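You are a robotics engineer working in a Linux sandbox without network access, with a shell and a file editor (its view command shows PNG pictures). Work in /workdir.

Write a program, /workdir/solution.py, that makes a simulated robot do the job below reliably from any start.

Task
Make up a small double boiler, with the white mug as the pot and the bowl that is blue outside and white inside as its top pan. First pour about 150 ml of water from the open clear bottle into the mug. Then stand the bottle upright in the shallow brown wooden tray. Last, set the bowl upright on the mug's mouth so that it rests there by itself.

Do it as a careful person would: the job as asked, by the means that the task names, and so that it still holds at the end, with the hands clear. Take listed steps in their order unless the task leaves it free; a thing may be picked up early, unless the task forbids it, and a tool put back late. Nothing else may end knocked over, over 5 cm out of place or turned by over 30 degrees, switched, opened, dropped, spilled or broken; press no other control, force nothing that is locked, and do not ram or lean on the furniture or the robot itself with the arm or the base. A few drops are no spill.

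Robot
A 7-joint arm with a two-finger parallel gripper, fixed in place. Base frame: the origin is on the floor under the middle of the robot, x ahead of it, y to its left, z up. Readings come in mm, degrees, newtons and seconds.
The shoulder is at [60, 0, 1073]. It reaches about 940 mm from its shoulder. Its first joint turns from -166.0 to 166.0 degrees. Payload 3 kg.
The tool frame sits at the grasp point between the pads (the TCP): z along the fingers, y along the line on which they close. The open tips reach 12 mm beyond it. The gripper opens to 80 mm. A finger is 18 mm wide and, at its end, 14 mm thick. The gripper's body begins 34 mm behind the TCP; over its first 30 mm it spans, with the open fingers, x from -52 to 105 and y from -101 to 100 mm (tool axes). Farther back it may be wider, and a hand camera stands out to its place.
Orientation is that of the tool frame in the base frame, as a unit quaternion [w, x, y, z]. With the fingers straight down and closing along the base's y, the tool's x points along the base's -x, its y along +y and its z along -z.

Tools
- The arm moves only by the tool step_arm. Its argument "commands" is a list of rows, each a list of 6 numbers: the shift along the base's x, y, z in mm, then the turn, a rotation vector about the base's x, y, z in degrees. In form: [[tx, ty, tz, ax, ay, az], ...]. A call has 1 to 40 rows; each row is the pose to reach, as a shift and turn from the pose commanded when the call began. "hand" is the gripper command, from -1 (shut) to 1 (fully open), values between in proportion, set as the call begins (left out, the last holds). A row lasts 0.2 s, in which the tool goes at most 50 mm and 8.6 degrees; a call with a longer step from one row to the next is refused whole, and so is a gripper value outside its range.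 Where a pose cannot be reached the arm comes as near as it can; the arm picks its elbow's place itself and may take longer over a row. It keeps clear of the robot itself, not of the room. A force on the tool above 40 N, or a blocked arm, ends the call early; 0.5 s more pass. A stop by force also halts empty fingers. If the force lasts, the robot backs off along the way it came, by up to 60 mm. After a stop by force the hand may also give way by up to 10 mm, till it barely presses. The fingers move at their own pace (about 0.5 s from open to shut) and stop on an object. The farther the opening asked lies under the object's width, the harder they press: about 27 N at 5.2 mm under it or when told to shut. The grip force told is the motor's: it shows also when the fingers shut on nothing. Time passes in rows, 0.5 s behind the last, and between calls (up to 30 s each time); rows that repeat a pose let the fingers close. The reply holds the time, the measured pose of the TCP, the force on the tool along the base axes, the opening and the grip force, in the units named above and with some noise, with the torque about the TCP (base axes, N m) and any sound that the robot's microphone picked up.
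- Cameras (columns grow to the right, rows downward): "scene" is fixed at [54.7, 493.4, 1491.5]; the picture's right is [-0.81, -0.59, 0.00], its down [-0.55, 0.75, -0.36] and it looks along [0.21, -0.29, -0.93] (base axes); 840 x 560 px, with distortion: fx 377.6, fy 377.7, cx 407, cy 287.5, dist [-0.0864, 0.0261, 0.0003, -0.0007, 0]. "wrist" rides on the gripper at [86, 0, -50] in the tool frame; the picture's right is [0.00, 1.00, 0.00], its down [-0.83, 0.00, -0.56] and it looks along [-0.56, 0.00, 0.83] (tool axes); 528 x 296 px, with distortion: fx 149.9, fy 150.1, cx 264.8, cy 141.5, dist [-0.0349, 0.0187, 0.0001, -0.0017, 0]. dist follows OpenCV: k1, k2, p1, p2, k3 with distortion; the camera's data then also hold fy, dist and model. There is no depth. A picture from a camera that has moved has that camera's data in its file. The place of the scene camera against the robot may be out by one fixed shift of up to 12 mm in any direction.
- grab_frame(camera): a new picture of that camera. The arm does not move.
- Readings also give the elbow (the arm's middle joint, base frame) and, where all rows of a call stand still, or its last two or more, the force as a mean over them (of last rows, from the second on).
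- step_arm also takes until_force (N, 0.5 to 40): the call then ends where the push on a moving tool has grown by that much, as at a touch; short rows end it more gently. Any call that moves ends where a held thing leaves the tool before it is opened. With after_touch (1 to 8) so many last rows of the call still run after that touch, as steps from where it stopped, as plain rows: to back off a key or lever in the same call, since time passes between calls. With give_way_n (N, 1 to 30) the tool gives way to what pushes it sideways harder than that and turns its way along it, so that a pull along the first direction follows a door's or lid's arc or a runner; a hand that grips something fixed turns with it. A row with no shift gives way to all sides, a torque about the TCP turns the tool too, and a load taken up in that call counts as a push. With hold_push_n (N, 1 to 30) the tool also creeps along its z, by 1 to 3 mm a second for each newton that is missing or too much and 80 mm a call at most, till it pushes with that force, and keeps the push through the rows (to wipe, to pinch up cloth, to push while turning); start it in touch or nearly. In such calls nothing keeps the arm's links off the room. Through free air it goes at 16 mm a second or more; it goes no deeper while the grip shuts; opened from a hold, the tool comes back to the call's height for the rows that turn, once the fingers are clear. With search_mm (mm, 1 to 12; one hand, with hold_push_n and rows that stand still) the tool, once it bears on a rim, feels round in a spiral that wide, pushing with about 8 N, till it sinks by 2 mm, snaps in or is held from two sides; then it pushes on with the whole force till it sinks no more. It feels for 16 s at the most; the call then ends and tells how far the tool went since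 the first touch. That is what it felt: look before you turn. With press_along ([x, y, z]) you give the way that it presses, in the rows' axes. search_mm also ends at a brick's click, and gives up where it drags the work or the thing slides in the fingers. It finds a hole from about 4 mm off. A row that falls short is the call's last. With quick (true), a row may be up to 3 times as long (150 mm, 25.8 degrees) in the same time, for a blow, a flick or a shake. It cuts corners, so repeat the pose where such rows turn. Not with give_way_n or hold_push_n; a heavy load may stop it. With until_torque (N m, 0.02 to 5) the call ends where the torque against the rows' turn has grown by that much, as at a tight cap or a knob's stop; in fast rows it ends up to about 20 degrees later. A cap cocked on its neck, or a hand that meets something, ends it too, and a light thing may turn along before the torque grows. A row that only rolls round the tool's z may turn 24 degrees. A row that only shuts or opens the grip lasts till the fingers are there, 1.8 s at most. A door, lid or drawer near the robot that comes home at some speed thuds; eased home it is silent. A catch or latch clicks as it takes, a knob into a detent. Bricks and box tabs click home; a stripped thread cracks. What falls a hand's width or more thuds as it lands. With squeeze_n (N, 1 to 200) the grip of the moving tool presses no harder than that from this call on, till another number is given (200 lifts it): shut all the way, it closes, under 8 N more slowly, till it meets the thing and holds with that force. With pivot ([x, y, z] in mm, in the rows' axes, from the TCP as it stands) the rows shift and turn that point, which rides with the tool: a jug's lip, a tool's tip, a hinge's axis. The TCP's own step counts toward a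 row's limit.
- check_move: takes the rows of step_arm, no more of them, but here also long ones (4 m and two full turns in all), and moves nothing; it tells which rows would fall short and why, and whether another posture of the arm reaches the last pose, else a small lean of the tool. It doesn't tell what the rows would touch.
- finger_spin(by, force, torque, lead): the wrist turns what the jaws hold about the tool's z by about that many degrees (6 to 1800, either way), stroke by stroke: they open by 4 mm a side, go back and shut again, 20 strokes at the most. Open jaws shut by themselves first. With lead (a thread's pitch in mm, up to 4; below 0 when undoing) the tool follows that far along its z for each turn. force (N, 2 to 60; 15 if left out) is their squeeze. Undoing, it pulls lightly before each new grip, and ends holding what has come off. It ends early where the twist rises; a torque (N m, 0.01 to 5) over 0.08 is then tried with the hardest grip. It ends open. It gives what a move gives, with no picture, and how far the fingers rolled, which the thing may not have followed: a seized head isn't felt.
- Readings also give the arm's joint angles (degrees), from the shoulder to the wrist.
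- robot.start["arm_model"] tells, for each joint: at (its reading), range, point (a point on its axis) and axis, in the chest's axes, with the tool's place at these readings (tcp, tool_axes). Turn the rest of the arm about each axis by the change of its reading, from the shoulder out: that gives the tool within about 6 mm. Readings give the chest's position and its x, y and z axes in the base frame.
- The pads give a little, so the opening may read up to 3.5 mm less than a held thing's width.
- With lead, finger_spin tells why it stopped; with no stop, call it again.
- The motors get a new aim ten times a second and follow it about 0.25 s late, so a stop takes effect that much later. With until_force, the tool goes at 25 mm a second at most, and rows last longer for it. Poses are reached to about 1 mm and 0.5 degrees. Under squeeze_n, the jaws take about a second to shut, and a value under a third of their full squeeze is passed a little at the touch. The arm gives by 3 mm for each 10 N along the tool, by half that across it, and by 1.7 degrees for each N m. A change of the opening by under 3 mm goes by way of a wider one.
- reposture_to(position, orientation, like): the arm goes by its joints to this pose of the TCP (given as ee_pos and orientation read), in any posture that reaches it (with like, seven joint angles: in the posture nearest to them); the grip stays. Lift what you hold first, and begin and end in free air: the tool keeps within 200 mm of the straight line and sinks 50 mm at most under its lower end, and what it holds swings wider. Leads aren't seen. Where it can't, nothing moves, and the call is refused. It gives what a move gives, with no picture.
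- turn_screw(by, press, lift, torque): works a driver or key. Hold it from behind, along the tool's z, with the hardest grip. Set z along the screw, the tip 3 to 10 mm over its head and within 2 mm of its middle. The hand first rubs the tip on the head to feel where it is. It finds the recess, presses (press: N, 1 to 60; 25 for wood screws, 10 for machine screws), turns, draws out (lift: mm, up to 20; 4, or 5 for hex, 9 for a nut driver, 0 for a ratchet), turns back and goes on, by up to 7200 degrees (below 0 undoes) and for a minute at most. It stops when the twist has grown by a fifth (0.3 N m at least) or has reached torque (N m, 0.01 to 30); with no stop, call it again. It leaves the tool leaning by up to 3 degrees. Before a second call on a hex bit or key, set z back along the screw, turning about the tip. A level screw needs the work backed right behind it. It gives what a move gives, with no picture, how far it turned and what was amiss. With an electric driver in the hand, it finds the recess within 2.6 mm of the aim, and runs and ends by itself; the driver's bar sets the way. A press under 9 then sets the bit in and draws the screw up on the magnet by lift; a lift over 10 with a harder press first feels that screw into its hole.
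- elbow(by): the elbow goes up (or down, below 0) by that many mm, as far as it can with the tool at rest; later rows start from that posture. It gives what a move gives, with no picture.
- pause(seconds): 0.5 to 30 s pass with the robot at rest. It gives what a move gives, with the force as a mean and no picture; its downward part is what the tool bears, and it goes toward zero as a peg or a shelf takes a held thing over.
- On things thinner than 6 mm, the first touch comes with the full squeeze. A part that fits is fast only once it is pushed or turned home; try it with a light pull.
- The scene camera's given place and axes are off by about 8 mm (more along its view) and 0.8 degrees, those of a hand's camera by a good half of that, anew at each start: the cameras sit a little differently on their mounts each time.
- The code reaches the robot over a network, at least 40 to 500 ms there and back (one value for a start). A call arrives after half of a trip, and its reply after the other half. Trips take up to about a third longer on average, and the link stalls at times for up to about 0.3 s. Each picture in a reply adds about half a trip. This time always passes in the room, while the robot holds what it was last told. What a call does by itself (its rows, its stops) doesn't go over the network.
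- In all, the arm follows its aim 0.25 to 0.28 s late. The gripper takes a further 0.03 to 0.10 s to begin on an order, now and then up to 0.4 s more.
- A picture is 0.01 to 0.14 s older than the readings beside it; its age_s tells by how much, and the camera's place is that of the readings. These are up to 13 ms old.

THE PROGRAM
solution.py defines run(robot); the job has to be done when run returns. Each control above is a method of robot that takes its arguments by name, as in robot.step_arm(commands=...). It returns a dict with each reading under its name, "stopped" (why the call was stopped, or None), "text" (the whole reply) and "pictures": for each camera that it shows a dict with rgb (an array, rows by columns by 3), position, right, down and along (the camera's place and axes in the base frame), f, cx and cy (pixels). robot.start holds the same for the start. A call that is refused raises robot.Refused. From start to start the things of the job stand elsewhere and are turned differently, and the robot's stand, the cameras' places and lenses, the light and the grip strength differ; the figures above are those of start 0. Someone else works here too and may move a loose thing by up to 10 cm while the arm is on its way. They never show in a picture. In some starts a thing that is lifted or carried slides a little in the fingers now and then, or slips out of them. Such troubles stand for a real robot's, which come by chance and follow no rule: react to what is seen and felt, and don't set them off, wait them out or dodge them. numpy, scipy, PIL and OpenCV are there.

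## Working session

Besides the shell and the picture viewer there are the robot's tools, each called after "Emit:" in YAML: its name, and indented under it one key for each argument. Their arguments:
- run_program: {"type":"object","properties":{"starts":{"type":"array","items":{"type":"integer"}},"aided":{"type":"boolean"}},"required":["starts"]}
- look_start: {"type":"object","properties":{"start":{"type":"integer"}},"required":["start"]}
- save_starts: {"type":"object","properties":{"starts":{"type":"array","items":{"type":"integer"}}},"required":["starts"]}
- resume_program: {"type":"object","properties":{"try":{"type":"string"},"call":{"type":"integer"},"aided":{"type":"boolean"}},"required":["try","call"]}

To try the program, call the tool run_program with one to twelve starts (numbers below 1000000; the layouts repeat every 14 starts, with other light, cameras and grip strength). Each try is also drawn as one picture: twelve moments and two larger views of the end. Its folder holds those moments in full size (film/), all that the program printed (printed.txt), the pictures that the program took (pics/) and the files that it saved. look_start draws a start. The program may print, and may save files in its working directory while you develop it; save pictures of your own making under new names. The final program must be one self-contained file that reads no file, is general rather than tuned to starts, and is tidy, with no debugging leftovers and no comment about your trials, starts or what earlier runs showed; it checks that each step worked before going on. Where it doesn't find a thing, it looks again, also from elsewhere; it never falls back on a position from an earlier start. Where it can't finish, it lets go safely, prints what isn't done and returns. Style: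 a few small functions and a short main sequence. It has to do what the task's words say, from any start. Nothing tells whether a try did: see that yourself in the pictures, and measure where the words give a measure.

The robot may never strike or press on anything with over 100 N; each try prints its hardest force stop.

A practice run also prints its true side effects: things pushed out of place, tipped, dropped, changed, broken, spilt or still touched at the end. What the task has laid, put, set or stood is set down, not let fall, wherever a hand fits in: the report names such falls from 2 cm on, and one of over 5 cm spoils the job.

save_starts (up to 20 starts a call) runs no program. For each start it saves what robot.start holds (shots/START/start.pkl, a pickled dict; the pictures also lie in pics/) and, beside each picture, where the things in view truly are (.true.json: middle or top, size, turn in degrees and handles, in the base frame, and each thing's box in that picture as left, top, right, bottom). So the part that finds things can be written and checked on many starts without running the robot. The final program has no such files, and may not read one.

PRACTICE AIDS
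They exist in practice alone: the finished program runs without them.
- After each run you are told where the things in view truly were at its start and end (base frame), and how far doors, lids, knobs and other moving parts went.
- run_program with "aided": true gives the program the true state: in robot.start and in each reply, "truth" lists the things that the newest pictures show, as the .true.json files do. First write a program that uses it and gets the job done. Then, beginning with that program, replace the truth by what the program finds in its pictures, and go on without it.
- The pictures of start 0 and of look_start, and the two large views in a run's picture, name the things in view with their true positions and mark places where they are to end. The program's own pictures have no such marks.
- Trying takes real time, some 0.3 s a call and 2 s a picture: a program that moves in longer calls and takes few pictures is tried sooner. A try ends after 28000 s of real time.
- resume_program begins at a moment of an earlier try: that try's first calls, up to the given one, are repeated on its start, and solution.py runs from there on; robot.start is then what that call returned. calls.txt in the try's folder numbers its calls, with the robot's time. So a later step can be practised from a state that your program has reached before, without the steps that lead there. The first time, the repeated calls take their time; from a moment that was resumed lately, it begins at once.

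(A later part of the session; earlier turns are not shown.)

```bash
cd /workdir/dev; cat sol.py
```

```text
"""Makes up a double boiler: pours water from the bottle into the mug, stands the bottle in the tray
and sets the bowl on the mug.

Units are mm, degrees and N. Poses are 4 x 4 matrices in the base frame; the origin of a thing is the
middle of its foot. Things are found by fitting their outlines to pictures of the wrist camera.
"""
import cv2
import numpy as np
from numpy.linalg import inv, norm
from scipy.optimize import minimize
from scipy.spatial.transform import Rotation

DESK = 740.0
CRUISE = 1120.0                      # at this height the hand clears everything on the desk
AXIS = np.array([60.0, 0.0, 0.0])    # the arm's first joint turns about the vertical through this point
UP = np.array([0.0, 0.0, 1.0])
RADIUS = dict(bottle=32, mug=39, bowl=75, tray=50)
HEIGHT = dict(bottle=213, mug=95, bowl=68, tray=22)
RING_HEIGHT = 198.7                  # of the yellow ring on the bottle's neck
TRAY_FLOOR = 5.0
TRAY_INSIDE = np.array([136.0, 86.0])
WANTED_ML = 150.0
ML_PER_NEWTON = 102.0


class Trouble(Exception):
    """A step didn't work as planned."""


def require(condition, complaint):
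    if not condition:
        raise Trouble(complaint)


# ---------------------------------------------------------------- geometry

def pose(position=(0, 0, 0), rotation=np.eye(3)):
    T = np.eye(4)
    T[:3, :3], T[:3, 3] = rotation, position
    return T


def turn(axis, degrees):
    return Rotation.from_rotvec(np.multiply(axis, degrees), degrees=True).as_matrix()


def toward(degrees):
    return turn(UP, degrees)[:, 0]


def bearing(T):
    return np.degrees(np.arctan2(T[1, 3] - AXIS[1], T[0, 3] - AXIS[0]))


def lean(T):
    return np.degrees(np.arccos(min(T[2, 2], 1)))


def raised(T, by):
    return pose(by * UP) @ T


def at_cruise(T):
    return raised(T, CRUISE - T[2, 3])


def drawn_back(tool, by):
    return tool @ pose(-by * UP)


def moved(T, points):
    return points @ T[:3, :3].T + T[:3, 3]


def gap(A, B):
    """The shift and the turn from pose A to pose B, as a row for step_arm."""
    return np.r_[B[:3, 3] - A[:3, 3], Rotation.from_matrix(B[:3, :3] @ A[:3, :3].T).as_rotvec(degrees=True)]


def apart(A, B):
    return norm(A[:2, 3] - B[:2, 3])


def sweep(A, B, n):
    """n poses from A to B: straight if they lie close, else swinging round the robot."""
    swing = bearing(B) - bearing(A)
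    swing *= abs(swing) > 15

    def swung(degrees):
        return pose(AXIS, turn(UP, degrees)) @ pose(-AXIS)
    d = gap(A, swung(-swing) @ B)
    return [swung(swing * s) @ pose(A[:3, 3] + d[:3] * s, turn(d[3:], s) @ A[:3, :3]) for s in np.arange(1, n + 1) / n]


def lathe(*profile):
    """Points on a body of revolution, from (radius, height) pairs."""
    a = np.linspace(0, 2 * np.pi, 32, endpoint=False)
    return np.vstack([np.c_[r * np.cos(a), r * np.sin(a), z + 0 * a] for r, z in profile])


def box(xs, ys, zs):
    return np.stack(np.meshgrid(xs, ys, zs), -1).reshape(-1, 3).astype(float)


# ---------------------------------------------------------------- seeing

# A shape is a list of convex parts, each with the colour that sets it off.
RING = lathe((14.3, RING_HEIGHT - 1.9), (14.3, RING_HEIGHT + 1.9))
RIM = lathe((74.6, 68.3))
SHAPES = dict(
    mug=[(lathe((33.5, 0), (38, 10), (40, 95)), "white")],
    bowl=[(lathe((28, 0), (52, 18), (67, 38), (75.5, 67)), "pale"), (RIM, "white")],
    tray=[(box((-74, 74), (-49, 49), (0, 20)), "brown")],
    bottle=[(lathe((29, 0), (32, 60), (32, 105)), "pale"), (lathe((29, 0), (32, 60), (31, 139)), "pale"), (RING, "yellow")])
LEAST_FIT = dict(mug=0.4, bowl=0.4, tray=0.4, bottle=0.25)
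HANDLE = [(box((42, 76), (-7, 7), (22, 86)), "white")]
RING_FRONT = [(np.r_[RING[i:i + 5], RING[i + 32:i + 37]], "yellow") for i in (8, 12, 16, 20)]
COVER = dict(bottle=lathe((34, 0), (34, 140), (18, 185), (18, 215)), bowl=lathe((35, -2), (55, 16), (70, 38), (78, 69)))

# The hand, in the tool frame.
FINGER = np.r_[box((-11, 11), (-3, 15), (13, -12)), box((-11, 11), (14, 35), (-36,))]
PALM = box((-50, 25), (-100, 100), (-33,))
OPEN_TIPS = np.array([[0.8, -44.2, 2.1], [0.8, 44.2, 2.1]])


def colour_maps(rgb):
    """How well each pixel shows each colour, from 0 to 1, judged against the desk's wood; and its lightness."""
    r, g, b = np.log(rgb.astype(np.float32) + 4).transpose(2, 0, 1)
    wood = (abs(r - g - 0.2) < 0.08) & (abs(g - b - 0.33) < 0.15) & (g > 4.5)
    red, warm, light = (x - (np.median(x[wood]) if wood.sum() > 2000 else usual)
                        for x, usual in ((r - g, 0.2), (g - b, 0.3), (g, 5.0)))
    pale = -(red + warm) / 0.35
    maps = dict(pale=pale,
                white=np.minimum.reduce([pale, (warm + 0.6) / 0.2, (light + 1.0) / 0.5]),
                brown=np.minimum((red - 0.5 * warm) / 0.1, (0.5 - warm) / 0.2),
                yellow=(warm - 2 * np.maximum(red, -0.03) - 0.05) / 0.4)
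    return dict({colour: np.clip(m, 0, 1) for colour, m in maps.items()}, light=3 * light)


class View:
    """A wrist picture freed of its distortion, as colour maps that are blank where the hand hides the room."""
    MARGIN = 10

    def __init__(self, picture, tool, width, mount):
        self.tool = tool
        self.axes = np.array([picture[k] for k in ("right", "down", "along")])
        self.eye = picture["position"] + mount @ self.axes
        self.focal = np.array([picture["f"], picture["fy"]])
        self.centre = np.array([picture["cx"], picture["cy"]]) + self.MARGIN
        real, ideal = (np.vstack([np.c_[np.diag(self.focal), c], UP]) for c in (self.centre - self.MARGIN, self.centre))
        size = [n + 2 * self.MARGIN for n in picture["rgb"].shape[1::-1]]
        warp = cv2.initUndistortRectifyMap(real, np.array(picture["dist"]), None, ideal, size, cv2.CV_32F)
        self.rgb = cv2.remap(picture["rgb"], *warp, cv2.INTER_LINEAR)
        self.maps = {colour: cv2.remap(m, *warp, cv2.INTER_LINEAR, borderValue=np.nan)
                     for colour, m in colour_maps(picture["rgb"]).items()}
        finger = FINGER + (0, width / 2, 0)
        for part in (PALM, finger, finger * (1, -1, 1)):
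            self.blank(moved(tool, part))

    def project(self, points):
        c = (points - self.eye) @ self.axes.T
        return (self.centre + self.focal * c[..., :2] / np.maximum(c[..., 2:], 5)).astype(np.float32)

    def blank(self, points):
        hull = cv2.convexHull(self.project(points)).round().astype(np.int32)
        hidden = cv2.fillConvexPoly(np.zeros(self.rgb.shape[:2], np.uint8), hull, 1) > 0
        for m in self.maps.values():
            m[hidden] = np.nan

    def sample(self, colour, pixels):
        return cv2.remap(self.maps[colour], pixels.astype(np.float32), None, cv2.INTER_LINEAR, borderValue=np.nan)

    def contrast(self, points, colour):
        """How much more of a colour lies inside the points' outline than outside it, and the share in sight."""
        hull = cv2.convexHull(self.project(points))[:, 0]
        loop = np.r_[hull, hull[:1]] @ (1, 1j)
        arc = np.r_[0, np.cumsum(abs(np.diff(loop)))]
        edge = np.interp(np.arange(-1, 65) / 64 * arc[-1], arc, loop, period=arc[-1])
        outward = np.exp(1j * np.angle(edge[2:] - edge[:-2])) * -1j
        steps = max(cv2.contourArea(hull) / arc[-1], 1.5) ** np.linspace(0, 1, 4)
        probes = edge[1:-1] + outward * np.r_[-steps, steps][:, None]
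        values = self.sample(colour, np.dstack([probes.real, probes.imag]))
        jumps = values[:4] - values[4:]
        if colour == "light":        # an edge counts whichever side is lighter
            jumps = np.minimum(abs(jumps[:2]), 0.6)
        return np.nansum(jumps) / jumps.size, np.isfinite(jumps).mean()


def match(views, shape, T):
    """The mean contrast of a shape at the pose T, and the mean share of it in sight."""
    return np.mean([view.contrast(moved(T, points), colour) for view in views for points, colour in shape], 0)


def fit(views, shape, T):
    contrast, in_sight = match(views, shape, T)
    return contrast / (in_sight + 0.2)


def refine(views, shape, T, free):
    """Improve a pose by shifts along (0 to 2) and turns about (3 to 5) its own axes."""
    def varied(x):
        d = np.eye(6)[:, free] @ x
        return T @ pose(d[:3], turn(d[3:], 1))
    x = np.zeros(len(free))
    for step in (4, -2):
        options = dict(initial_simplex=x + step * np.eye(len(x) + 1)[:, 1:], xatol=0.1, fatol=1e-4)
        x = minimize(lambda x: -match(views, shape, varied(x))[0], x, method="Nelder-Mead", options=options).x
    return varied(x)


def search(views, name, around, reach, others):
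    """The pose of a thing that stands within reach of a point, level with it and beside the others; or None."""
    shape, steps = SHAPES[name], np.arange(-reach, reach + 1, 10.0)
    places = box(steps, steps, [0])
    places = places[norm(places, axis=1) <= reach] + around
    for other, T in others.items():
        places = places[norm(places[:, :2] - T[:2, 3], axis=1) > RADIUS[other] + 15]
    points, colour = shape[0]
    middle = points.mean(0)
    inside, outside = (middle + (points[::4] - middle) * scale for scale in (0.6, (1.7, 1.7, 1)))
    rough = sum(sign * np.nan_to_num(view.sample(colour, view.project(places[:, None] + probes)), nan=0.5).mean(1)
                for view in views for probes, sign in ((inside, 1), (outside, -1)))
    yaws, free = (range(0, 180, 15), [0, 1, 5]) if name == "tray" else ([0], [0, 1])
    poses = [pose(place, turn(UP, yaw)) for place in places[np.argsort(-rough)[:200]] for yaw in yaws]
    starts = []
    for T in sorted(poses, key=lambda T: -fit(views, shape, T)):
        if len(starts) < 4 and all(apart(T, S) > 25 for S in starts):
            starts.append(T)
    best = max((refine(views, shape, T, free) for T in starts), key=lambda T: fit(views, shape, T))
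    if name == "mug":
        turned = [best @ pose(rotation=turn(UP, yaw)) for yaw in range(0, 360, 10)]
        best = max(turned, key=lambda T: match(views, HANDLE, T)[0])
    return best if fit(views, shape, best) > LEAST_FIT[name] else None


def fit_bowl(views, guess):
    """The bowl's pose near a guess, with its tilt."""
    shape, free = SHAPES["bowl"] + [(RIM, "light")], [0, 1, 2, 3, 4]
    by_colour = refine(views, SHAPES["bowl"], guess, free)
    return max((refine(views, shape, T, free) for T in (guess, by_colour)), key=lambda T: match(views, shape, T)[0])


def camera_shift(views):
    """How far the camera sits off its given place, from where the dark tips of the open fingers show."""
    view = views[0]
    tips = moved(view.tool, OPEN_TIPS)
    given = view.project(tips)
    (left, top), (right, bottom) = (given + [(-40, -35), (40, 35)]).astype(int)
    light = cv2.GaussianBlur(np.max([v.rgb.max(2) for v in views], 0), (0, 0), 0.7)
    dark = np.uint8(light < 0.5 * np.median(light[top:bottom, left:right]))
    _, _, stats, blobs = cv2.connectedComponentsWithStats(cv2.morphologyEx(dark, cv2.MORPH_OPEN, np.ones((7, 7))))
    blobs = blobs[(stats[:, 4] > 300) & (stats[:, 4] < 2500)]
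    require(len(blobs) >= 2, "the finger tips don't show")
    seen = np.array([blobs[norm(blobs - pixel, axis=1).argmin()] for pixel in given])
    require(norm(seen - given, axis=1).max() < 45 and abs(seen[0, 1] - seen[1, 1]) < 5, "the finger tips don't show")
    rays = np.c_[(seen - view.centre) / view.focal, [1, 1]]
    depth = norm(tips[0] - tips[1]) / norm(rays[0] - rays[1])
    return ((tips - view.eye) @ view.axes.T - rays * depth).mean(0)


# ---------------------------------------------------------------- planning

# Balls (x, y, z, radius) that fill the hand, in the tool frame, and the things, in their own frames.
HAND_BALLS = np.array([(x, y, -47, 13) for x in (-9, 9) for y in (-89, -60, 60, 89)]
                      + [(0, y, -78, 31) for y in (-72, -36, 0, 36, 72)]
                      + [(-36, 0, -60, 24), (90, 0, -57, 24), (0, -62, -128, 30), (0, -47, 0, 13), (0, 47, 0, 13)]
                      + [(0, 0, z, 50) for z in (-135, -185, -235)], float)
BALLS = dict(bottle=np.array([(0, 0, z, r) for z, r in ((33, 33), (65, 33), (95, 33), (125, 33), (160, 24), (198, 16))]),
             bowl=np.array([(*(50 * toward(a) + 50 * UP), 30) for a in range(0, 360, 45)] + [(0, 0, 30, 30)]))


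class Planner:
    """Plays routes through on the arm's model."""

    def __init__(self, start):
        model, chest = start["arm_model"], np.array(start["chest position"])
        self.zero, (self.low, self.high) = np.array(model["at"]), np.array(model["range"]).T
        self.points, self.axes = model["point"] + chest, np.array(model["axis"])
        self.tool = pose(model["tcp"] + chest, np.array(model["tool_axes"]).T)

    def forward(self, q):
        """The joints' points and axes and the tool's pose for each row of joint angles."""
        T, points, axes = np.tile(np.eye(4), (len(q), 1, 1)), [], []
        for i, (point, axis) in enumerate(zip(self.points, self.axes)):
            points.append(T[:, :3, :3] @ point + T[:, :3, 3])
            axes.append(T[:, :3, :3] @ axis)
            T[:, :3, :3] = T[:, :3, :3] @ turn(axis, q[:, i:i + 1] - self.zero[i])
            T[:, :3, 3] = points[-1] - T[:, :3, :3] @ point
        return np.stack(points, 1), np.stack(axes, 1), T @ self.tool

    def follow(self, q, goals):
        """Move the joints toward the goals by least motion, as the arm does; gives them and the miss."""
        for _ in range(5):
            points, axes, T = self.forward(q)
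            twist = Rotation.from_matrix(goals[:, :3, :3] @ T[:, :3, :3].swapaxes(1, 2)).as_rotvec()
            error = np.c_[(goals - T)[:, :3, 3] / 300, twist]
            Jt = np.concatenate([np.cross(axes, T[:, None, :3, 3] - points) / 300, axes], 2)
            step = (Jt @ np.linalg.solve(Jt.swapaxes(1, 2) @ Jt + 1e-3 * np.eye(6), error[..., None]))[..., 0]
            q = np.clip(q + np.degrees(step / np.maximum(1, 3 * abs(step).max(1, keepdims=True))), self.low, self.high)
        return q, 300 * norm(error, axis=1)

    def room(self, q, balls, obstacles):
        """How far the forearm and the tool's balls keep from each upright cylinder (x, y, radius, top)."""
        points, axes, T = self.forward(q)
        wrist, forearm, side = points[:, 4], axes[:, 4], axes[:, 5]
        links = [wrist, wrist + 80 * side, wrist + 70 * side - 100 * forearm, wrist - 210 * forearm, points[:, 3]]
        centres = np.hstack([np.stack(links, 1), balls[:, :3] @ T[:, :3, :3].swapaxes(1, 2) + T[:, None, :3, 3]])
        beside = norm(centres[:, :, None, :2] - obstacles[:, :2], axis=3) - obstacles[:, 2]
        above = centres[:, :, None, 2] - obstacles[:, 3]
        radii = np.r_[58, 55, 42, 62, 90, balls[:, 3]]
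        return (np.hypot(np.maximum(beside, 0), np.maximum(above, 0)) - radii[:, None]).min(1)

    def costs(self, joints, routes, balls, obstacles):
        """Each route's cost from tight passes, joint limits and travel; infinite where it can't be taken."""
        q = np.tile(joints, (len(routes), 1))
        here = self.forward(q[:1])[2][0]
< truncated lines 318-380 >
...      """Bring the hand, fingers down and elbow up, to a place over the desk."""
        rotation = turn(UP, azimuth) @ turn([0, 1, 0], 187)
        self.reading = self.robot.reposture_to(position=(AXIS + radius * toward(azimuth) + height * UP).tolist(),
                                               orientation=np.roll(Rotation.from_matrix(rotation).as_quat(), 1).tolist(),
                                               like=[azimuth, -10, 0, 115, 0, 80, 0])

    def others(self, name):
        beneath = dict(bottle="tray", tray="bottle", bowl="mug", mug=None)[name]
        return {k: T for k, T in self.things.items() if k not in (name, beneath, self.held)}

    def spot(self, name, view):
        """Find a thing anew near where it was last seen; gives how far it has shifted, or None."""
        if self.held:
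            view.blank(moved(view.tool @ self.grasp, COVER[self.held]))
        before = self.things[name]
        found = search([view], name, before[:3, 3], 130, self.others(name))
        if found is not None:
            self.things[name] = found
            return apart(before, found)

    def plan(self, options, route, passing=()):
        """The option with the best route; the things in passing are no obstacles."""
        obstacles = [(0, 0, np.inf, DESK)]
        for name, T in self.things.items():
            if name != self.held and name not in passing:
                obstacles.append((*T[:2, 3], 88 if name == "tray" else RADIUS[name], T[2, 3] + HEIGHT[name]))
                obstacles += [(*moved(T, 58 * toward(0))[:2], 20, DESK + 88)] * (name == "mug")
        balls = HAND_BALLS
        if self.held:
            balls = np.r_[balls, np.c_[moved(self.grasp, BALLS[self.held][:, :3]), BALLS[self.held][:, 3]]]
        costs = self.planner.costs(self.reading["joint angles"], [route(o) for o in options], balls, np.array(obstacles))
        require(np.isfinite(costs.min()), "no free way was found")
        return options[costs.argmin()]

    def approach(self, name, options, route, looks, passing=()):
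        """Take the best route toward a thing up to its last look, and start over if the thing has been moved.
        looks are indices into the route. Gives the option taken."""
        for _ in range(4):
            option, reached = self.plan(options, route, passing), 0
            way = route(option)
            for index in looks:
                self.move(*route(option)[reached:index + 1])
                view, reached = self.look(), index + 1
                self.check_grasp(view)
                shift = self.spot(name, view)
                if shift is None or shift > 20:
                    self.move(*way[index::-1])
                    require(shift is not None, f"the {name} isn't where it was")
                    break
            else:
                return option
        raise Trouble(f"the {name} keeps moving")

    def take(self, name, T, widths):
        """Shut the fingers on the thing that stands at T."""
        self.set_fingers(0)
        require(widths[0] < self.reading["width"] < widths[1], f"the fingers missed the {name}")
        self.held, self.grasp, self.picked_at = name, inv(self.tool) @ T, (self.tool, T)

    def check_grasp(self, view):
        """Follow how the held thing has slid in the fingers."""
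        if self.held == "bottle":
            self.grasp = bottle_in_hand(self, view)
        elif self.held == "bowl":
            seen = fit_bowl([view], view.tool @ self.grasp)
            require(fit([view], SHAPES["bowl"], seen) > 0.15, "the bowl doesn't show in the hand")
            self.grasp = inv(view.tool) @ seen

    def release(self):
        """Open gently and draw the hand back."""
        self.set_fingers(self.reading["width"] + 7)
        self.set_fingers(48 if self.held == "bowl" else 80)
        self.held = None
        self.move(drawn_back(self.tool, 75), pace=0.4)

    def let_go(self):
        """Set what the hand still holds down where it was taken from, and bring the hand clear."""
        if self.held and self.weigh(2) > 1:
            origin = self.picked_at[0]
            if apart(self.tool, origin) > 20:
                self.move(at_cruise(self.tool), at_cruise(origin))
            self.move(raised(origin, -10), pace=0.12, touch=2)
        if self.tool[2, 3] < CRUISE - 20 or self.held:
            self.release()
            self.move(at_cruise(self.tool))


def survey(worker):
    """Sweep over the desk, calibrate the camera and find the things; a second, wider sweep if need be."""
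    worker.set_fingers(80)
    missing = list(SHAPES)
    for azimuths, radius, height in ((range(0, 101, 25), 480, 1160), (range(140, -50, -30), 400, 1220)):
        views = []
        for azimuth in azimuths:
            worker.overlook(azimuth, radius, height)
            views.append(worker.look())
        shift = camera_shift(views)
        worker.mount = worker.mount + shift
        for view in views:
            view.eye = view.eye + shift @ view.axes
        worker.things = {}
        for name in SHAPES:
            found = search(views, name, AXIS + DESK * UP, 980, worker.others(name))
            if found is not None:
                worker.things[name] = found
        missing = [name for name in SHAPES if name not in worker.things]
        if not missing:
            return
    raise Trouble(f"the {missing[0]} wasn't found")


def look_over(worker, name):
    """Look at a thing from above, and survey the desk again if it isn't there."""
    for _ in range(2):
        if name in worker.things:
            T = worker.things[name]
            worker.overlook(bearing(T), np.clip(apart(T, pose(AXIS)) - 120, 400, 620), CRUISE + 20)
            view = worker.look()
            if worker.spot(name, view) is not None:
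                return view
        survey(worker)
    raise Trouble(f"the {name} wasn't found")


# ---------------------------------------------------------------- the bottle

def facing(T, heading):
    """The upright pose at T's place, its x turned by heading from the way out from the robot."""
    return pose(T[:3, 3], turn(UP, bearing(T) + heading))


def ring_in_hand(view, grasp):
    """Where the held bottle's yellow ring is in the tool frame."""
    starts = [view.tool @ grasp @ pose(shift) for shift in box(range(-12, 13, 3), [0], range(-30, 9, 2))]
    best = refine([view], RING_FRONT, max(starts, key=lambda T: match([view], RING_FRONT, T)[0]), [0, 1, 2])
    require(fit([view], RING_FRONT, best) > 0.22, "the bottle has slipped in the hand")
    return moved(inv(view.tool) @ best, RING_HEIGHT * UP)


def bottle_in_hand(worker, view):
    """The bottle's pose in the tool frame: it slides along its length and pivots just above the pads."""
    require(worker.reading["width"] > 50, "the bottle has slipped in the hand")
    first = inv(worker.picked_at[0]) @ worker.picked_at[1]
    ahead, _, above = moved(inv(first), ring_in_hand(view, first)) - RING_HEIGHT * UP
    lever = RING_HEIGHT + above - inv(first)[2, 3] - 15
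    tilt = turn([0, 1, 0], np.degrees(ahead / lever))
    return first @ pose([ahead, 0, RING_HEIGHT + above], tilt) @ pose(-RING_HEIGHT * UP)


def pick_bottle(worker):
    """Take the bottle from the side, at the height that keeps its ring in the camera's sight."""
    for name in ("mug", "bottle"):
        view = look_over(worker, name)
    height = np.clip(RING_HEIGHT + 1 - moved(inv(view.tool), view.eye)[0] - 3.5, 104, 120)
    side_grip = pose([-4, 0, height], turn([0, 1, 0], 4) @ np.array([[0, 0, 1], [0, -1, 0], [1, 0, 0]]))

    def route(heading):
        grip = facing(worker.things["bottle"], heading) @ side_grip
        hover = raised(drawn_back(grip, 125), 60)
        return [at_cruise(drawn_back(grip, 75)), hover, drawn_back(grip, 75), grip, raised(grip, 130)]
    heading = worker.approach("bottle", range(-100, 101, 10), route, looks=[1, 2], passing=["bottle"])
    *_, grip, lifted = route(heading)
    require(not worker.move(grip, pace=0.15, touch=4), "the fingers met something beside the bottle")
    worker.take("bottle", facing(worker.things["bottle"], heading), widths=(52, 68))
    ring = moved(worker.tool, ring_in_hand(worker.look(), worker.grasp))
    stood = pose(ring - RING_HEIGHT * UP, worker.picked_at[1][:3, :3])
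    worker.grasp, worker.picked_at = inv(worker.tool) @ stood, (worker.tool, stood)
    worker.move(lifted, pace=0.5)
    worker.check_grasp(worker.look())


def tilted_over(T, heading, aside, tilt):
    """The bottle's pose as it tilts toward the thing at T; its lip comes down to the mug's mouth on the way."""
    upright = facing(T, heading)
    way = upright[:3, :3] @ toward(aside)
    stages = [0, 40, 45, 60, 72, 85]
    lip = (T[:3, 3] - way * np.interp(tilt, stages, [70, 35, 26, 12, 12, 12])
           + UP * np.interp(tilt, stages, [350, 310, 225, 178, 146, 125]))
    return pose(lip, turn(np.cross(UP, way), tilt)) @ pose(-13 * way - HEIGHT["bottle"] * UP, upright[:3, :3])


def pour_water(worker):
    """Tilt the bottle over the mug bit by bit till it has become lighter by the water wanted."""
    pick_bottle(worker)
    if worker.full_weight is None:
        worker.full_weight = worker.weigh(20)

    def poured(seconds):
        return (worker.full_weight - worker.weigh(seconds)) * ML_PER_NEWTON

    def at(option, *tilts):
        return [worker.holding_at(tilted_over(worker.things["mug"], *option, tilt)) for tilt in tilts]
    options = [(heading, aside) for heading in range(-120, 136, 15) for aside in (-55, 55)]
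    option = worker.approach("mug", options, lambda o: at(o, 0, 40, 45, 60, 72, 88, 45, 0), looks=[1, 2])
    tilt, amount = 45, 0
    try:
        for tilt in (60, 72):
            worker.move(*at(option, tilt), pace=0.4)
            worker.check_grasp(worker.look())
        tilt = 76
        while amount < WANTED_ML - 6:
            tilt += np.clip((WANTED_ML - amount) / 40, 0.3, 2)
            require(tilt < 105, "the bottle gives no more water")
            worker.move(*at(option, tilt), pace=0.17)
            amount = poured(4)
            if amount > WANTED_ML - 25:
                amount = poured(10)
    finally:
        worker.move(*at(option, *[t for t in (72, 60, 45, 40) if t <= tilt], 0), pace=0.7)
    print(f"Poured {poured(10):.0f} ml.")


def stand_bottle(worker):
    """Set the bottle down in the middle of the tray and see that it stands there."""
    if not worker.held:
        look_over(worker, "tray")
        pick_bottle(worker)

    def route(option):
        tray = worker.things["tray"]
        down = worker.holding_at(raised(facing(tray, option[0]), TRAY_FLOOR))
        peek = worker.holding_at(tilted_over(tray, *option, 40))
        return [peek, raised(down, 130), raised(down, 30), down, drawn_back(down, 75), at_cruise(drawn_back(down, 75))]
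    options = [(heading, aside) for heading in range(-100, 101, 10) for aside in (-70, 70)]
    option = worker.approach("tray", options, route, looks=[0], passing=["tray"])
    worker.move(*route(option)[1:3], pace=0.7)
    worker.check_grasp(worker.look())
    _, _, above, down, *_ = route(option)
    worker.move(above)
    touched = worker.move(raised(down, -12), pace=0.06, touch=2)
    require(touched and abs(worker.tool[2, 3] - down[2, 3]) < 8, "the bottle didn't meet the tray's floor")
    worker.things["bottle"] = worker.tool @ worker.grasp
    worker.things["bottle"] = raised(facing(worker.things["bottle"], 0), DESK + TRAY_FLOOR - worker.things["bottle"][2, 3])
    worker.release()
    stands = worker.spot("bottle", worker.look()) is not None
    worker.move(at_cruise(worker.tool))
    look_over(worker, "tray")
    offset = moved(inv(worker.things["tray"]), worker.things["bottle"][:3, 3])[:2]
    require(stands and all(abs(offset) < TRAY_INSIDE / 2 - 24), "the bottle doesn't stand in the tray")


# ---------------------------------------------------------------- the bowl

def rim_grip(side, hand):
    """The tool's pose on the bowl's rim, in the bowl's frame, with either finger (hand is 1 or -1) inside."""
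    rotation = turn([0, 1, 0], 20) @ np.array([[0, hand, 0], [hand, 0, 0], [0, 0, -1]])
    return pose(rotation=turn(UP, side)) @ pose([76, 0, HEIGHT["bowl"]] + 15 * rotation[:, 2], rotation)


def pick_bowl(worker):
    """Pinch the bowl's rim on the side toward the robot, and lift it."""
    for name in ("mug", "bowl"):
        look_over(worker, name)
    worker.set_fingers(48)

    def route(option):
        grip = facing(worker.things["bowl"], 0) @ rim_grip(*option)
        near = drawn_back(grip, 60)
        return [at_cruise(near), raised(near, 100), near, grip, raised(grip, 140)]
    options = [(side, hand) for side in range(75, 286, 15) for hand in (1, -1)]
    option = worker.approach("bowl", options, route, looks=[1, 2], passing=["bowl"])
    *_, grip, lifted = route(option)
    require(not worker.move(grip, pace=0.15, touch=4), "the fingers met something beside the bowl's rim")
    worker.take("bowl", facing(worker.things["bowl"], option[0]), widths=(1.5, 18))
    worker.move(lifted, pace=0.5)
    require(worker.weigh(2) > 2, "the bowl didn't come along")
    worker.check_grasp(worker.look())


def seat_bowl(worker):
    """Set the bowl level in the mug's mouth and see that it rests there."""
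    pick_bowl(worker)

    def route(side):
        seat = worker.holding_at(raised(facing(worker.things["mug"], side), HEIGHT["mug"]))
        return [raised(seat, 60), raised(seat, 30), seat, drawn_back(seat, 75), raised(drawn_back(seat, 75), 100)]
    side = worker.approach("mug", range(0, 360, 15), route, looks=[0, 1], passing=["mug"])
    seat = route(side)[2]
    worker.move(raised(seat, 10), pace=0.3)
    require(worker.move(raised(seat, -12), pace=0.04, touch=2), "the bowl didn't meet the mug")
    guess = worker.tool @ worker.grasp
    worker.release()
    worker.move(raised(worker.tool, 100))
    seen = fit_bowl([worker.look()], guess)
    print(f"The bowl leans by {lean(seen):.0f} degrees, {apart(seen, worker.things['mug']):.0f} mm off the mug's middle.")


# ---------------------------------------------------------------- the job

def attempt(worker, step):
    """Do a step; after a mishap, let go safely and try again."""
    for _ in range(4):
        try:
            step(worker)
            return True
        except (Trouble, worker.robot.Refused) as mishap:
            print(f"{step.__name__}: {mishap}")
        try:
            worker.let_go()
        except (Trouble, worker.robot.Refused) as mishap:
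            print(f"while letting go: {mishap}")
    return False


def run(robot):
    worker = Worker(robot)
    steps = [(survey, "finding the things"), (pour_water, "pouring the water"),
             (stand_bottle, "standing the bottle in the tray"), (seat_bowl, "setting the bowl on the mug")]
    for i, (step, _) in enumerate(steps):
        if not attempt(worker, step):
            print("Not done:", ", ".join(words for _, words in steps[i:]))
            return
    print("Done.")
```

```bash
cd /workdir/dev; cat wrap.py; ls -la . ../runs ../shots | head -120
```

```text
# ======== development wrapper
import pickle, traceback
np.set_printoptions(precision=1, suppress=True, linewidth=200)
LOG=[]; TRUTH={}
def _truth(tr):
    for t in tr or []:
        k={'water bottle':'bottle','mug':'mug','bowl':'bowl','piece tray':'tray'}.get(t['name'])
        if k: TRUTH[k]=t
def _true_foot(k):
    t=TRUTH[k]; p=np.array(t.get('centre',t.get('top'))[:2])
    return p-17.8*toward(t['yaw'])[:2] if k=='mug' else p
def _look(self):
    g=self.robot.grab_frame(camera='wrist'); _truth(g.get('truth'))
    tag='/'.join(f.name for f in traceback.extract_stack()[-4:-1])
    LOG.append(dict(tag=tag,pic=g['pictures']['wrist'],cam='wrist',tool=self.tool,width=self.reading['width'],truth=dict(TRUTH),L={k:np.r_[_true_foot(k),740] for k in TRUTH},mount=self.mount,held=self.held,grasp=self.grasp,things=dict(self.things),time=self.reading['time']))
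    return View(g['pictures']['wrist'],self.tool,self.reading['width'],self.mount)
Worker.look=_look
_search=search
def search(views,name,around,reach,others):
    T=_search(views,name,around,reach,others)
    print(f'  [{len(LOG)-1}] {name}',None if T is None else f'{T[:3,3]} yaw {np.degrees(np.arctan2(T[1,0],T[0,0])):.0f} fit {fit(views,SHAPES[name],T):.2f}'+(f' err {T[:2,3]-_true_foot(name)}' if name in TRUTH else ''))
    return T
_costs=Planner.costs
def _c(self,*a):
    c=_costs(self,*a); print('  plan cost',round(c.min()),'of',np.isfinite(c).sum()) if np.isfinite(c.min()) else print('  plan NONE',a[0]); return c
Planner.costs=_c
_plan=Worker.plan
def _p(self,*a,**k):
    o=_plan(self,*a,**k); print('  option',o,'t',self.reading['time']); return o
Worker.plan=_p
_cg=Worker.check_grasp
def _g(self,view):
    _cg(self,view)
    if self.held:
        T=view.tool@self.grasp; c=moved(T,UP*HEIGHT[self.held]/2); t=TRUTH.get(self.held)
        print(f'  [{len(LOG)-1}] in hand',moved(inv(view.tool),c),f'lean {lean(T):.1f} width',self.reading['width'],*(('err',c-t['centre'],'true',t['tilt']) if t else ()))
Worker.check_grasp=_g
_w=Worker.weigh
def _wg(self,s):
    w=_w(self,s); print(f'  weigh {s} {w:.2f}', f'{(self.full_weight-w)*102:.0f} ml at {lean(self.tool@self.grasp):.1f}' if self.held=='bottle' and self.full_weight else ''); return w
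Worker.weigh=_wg
_run=run
def run(robot):
    _truth(robot.start.get('truth'))
    try: _run(robot)
    except Exception: traceback.print_exc(file=__import__('sys').stdout)
    finally:
        pickle.dump(LOG,open('log.pkl','wb')); print(' '*1500)
.:
total 184
drwxr-xr-x 2 agent agent  4096 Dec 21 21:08 .
drwxr-xr-x 7 agent agent  4096 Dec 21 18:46 ..
-rw-r--r-- 1 agent agent 14526 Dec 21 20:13 aided1.py
-rw-r--r-- 1 agent agent  1128 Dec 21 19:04 cam.py
-rw-r--r-- 1 agent agent  1624 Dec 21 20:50 cols.py
-rw-r--r-- 1 agent agent  2196 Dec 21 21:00 data.py
-rw-r--r-- 1 agent agent  3223 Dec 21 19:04 head.py
-rw-r--r-- 1 agent agent  1842 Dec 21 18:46 kin.py
-rw-r--r-- 1 agent agent   943 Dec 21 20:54 maps.py
-rw-r--r-- 1 agent agent   618 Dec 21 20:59 masks.py
-rw-r--r-- 1 agent agent   385 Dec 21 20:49 maxim.py
-rw-r--r-- 1 agent agent   826 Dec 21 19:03 mont.py
-rw-r--r-- 1 agent agent  5911 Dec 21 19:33 motion.py
-rw-r--r-- 1 agent agent   851 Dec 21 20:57 mounts.pkl
-rw-r--r-- 1 agent agent   565 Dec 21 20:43 mounts.py
-rw-r--r-- 1 agent agent   564 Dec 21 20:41 multi.py
-rw-r--r-- 1 agent agent  1369 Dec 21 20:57 padfit.py
-rw-r--r-- 1 agent agent   728 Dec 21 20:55 pads.py
-rw-r--r-- 1 agent agent  1286 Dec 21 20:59 shapefit.py
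-rw-r--r-- 1 agent agent   402 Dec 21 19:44 showlog.py
-rw-r--r-- 1 agent agent 33197 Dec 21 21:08 sol.py
-rw-r--r-- 1 agent agent   924 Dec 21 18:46 t1.py
-rw-r--r-- 1 agent agent  2925 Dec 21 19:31 t2.py
-rw-r--r-- 1 agent agent   800 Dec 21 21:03 t_bowl.py
-rw-r--r-- 1 agent agent  1220 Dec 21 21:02 t_hand.py
-rw-r--r-- 1 agent agent  1006 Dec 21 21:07 t_scene.py
-rw-r--r-- 1 agent agent   464 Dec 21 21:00 t_survey.py
-rw-r--r-- 1 agent agent  1592 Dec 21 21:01 t_track.py
-rw-r--r-- 1 agent agent   713 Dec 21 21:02 t_tray.py
-rw-r--r-- 1 agent agent   907 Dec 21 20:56 truemount.py
-rw-r--r-- 1 agent agent  7455 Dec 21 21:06 vision.py
-rw-r--r-- 1 agent agent  2472 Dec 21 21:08 wrap.py

../runs:
total 60
drwxr-xr-x 15 agent agent 4096 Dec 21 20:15 .
drwxr-xr-x  7 agent agent 4096 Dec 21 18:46 ..
drwxr-xr-x  4 agent agent 4096 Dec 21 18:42 002_start0
drwxr-xr-x  4 agent agent 4096 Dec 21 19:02 003_start0
drwxr-xr-x  4 agent agent 4096 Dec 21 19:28 004_start0
drwxr-xr-x  4 agent agent 4096 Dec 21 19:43 005_start1
drwxr-xr-x  4 agent agent 4096 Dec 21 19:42 005_start2
drwxr-xr-x  4 agent agent 4096 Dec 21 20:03 006_start2
drwxr-xr-x  4 agent agent 4096 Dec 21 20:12 007_start2
drwxr-xr-x  4 agent agent 4096 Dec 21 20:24 008_start13
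drwxr-xr-x  4 agent agent 4096 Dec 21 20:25 008_start3
drwxr-xr-x  4 agent agent 4096 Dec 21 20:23 008_start5
drwxr-xr-x  4 agent agent 4096 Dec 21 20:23 008_start7
drwxr-xr-x  4 agent agent 4096 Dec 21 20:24 008_start8
drwxr-xr-x  4 agent agent 4096 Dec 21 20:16 008_start9

../shots:
total 64
drwxr-xr-x 16 agent agent 4096 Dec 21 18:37 .
drwxr-xr-x  7 agent agent 4096 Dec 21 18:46 ..
drwxr-xr-x  3 agent agent 4096 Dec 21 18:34 0
drwxr-xr-x  3 agent agent 4096 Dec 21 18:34 1
drwxr-xr-x  3 agent agent 4096 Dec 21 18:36 10
drwxr-xr-x  3 agent agent 4096 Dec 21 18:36 11
drwxr-xr-x  3 agent agent 4096 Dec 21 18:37 12
drwxr-xr-x  3 agent agent 4096 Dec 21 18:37 13
drwxr-xr-x  3 agent agent 4096 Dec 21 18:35 2
drwxr-xr-x  3 agent agent 4096 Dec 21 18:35 3
drwxr-xr-x  3 agent agent 4096 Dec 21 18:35 4
drwxr-xr-x  3 agent agent 4096 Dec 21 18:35 5
drwxr-xr-x  3 agent agent 4096 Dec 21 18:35 6
drwxr-xr-x  3 agent agent 4096 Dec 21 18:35 7
drwxr-xr-x  3 agent agent 4096 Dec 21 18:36 8
drwxr-xr-x  3 agent agent 4096 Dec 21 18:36 9
```

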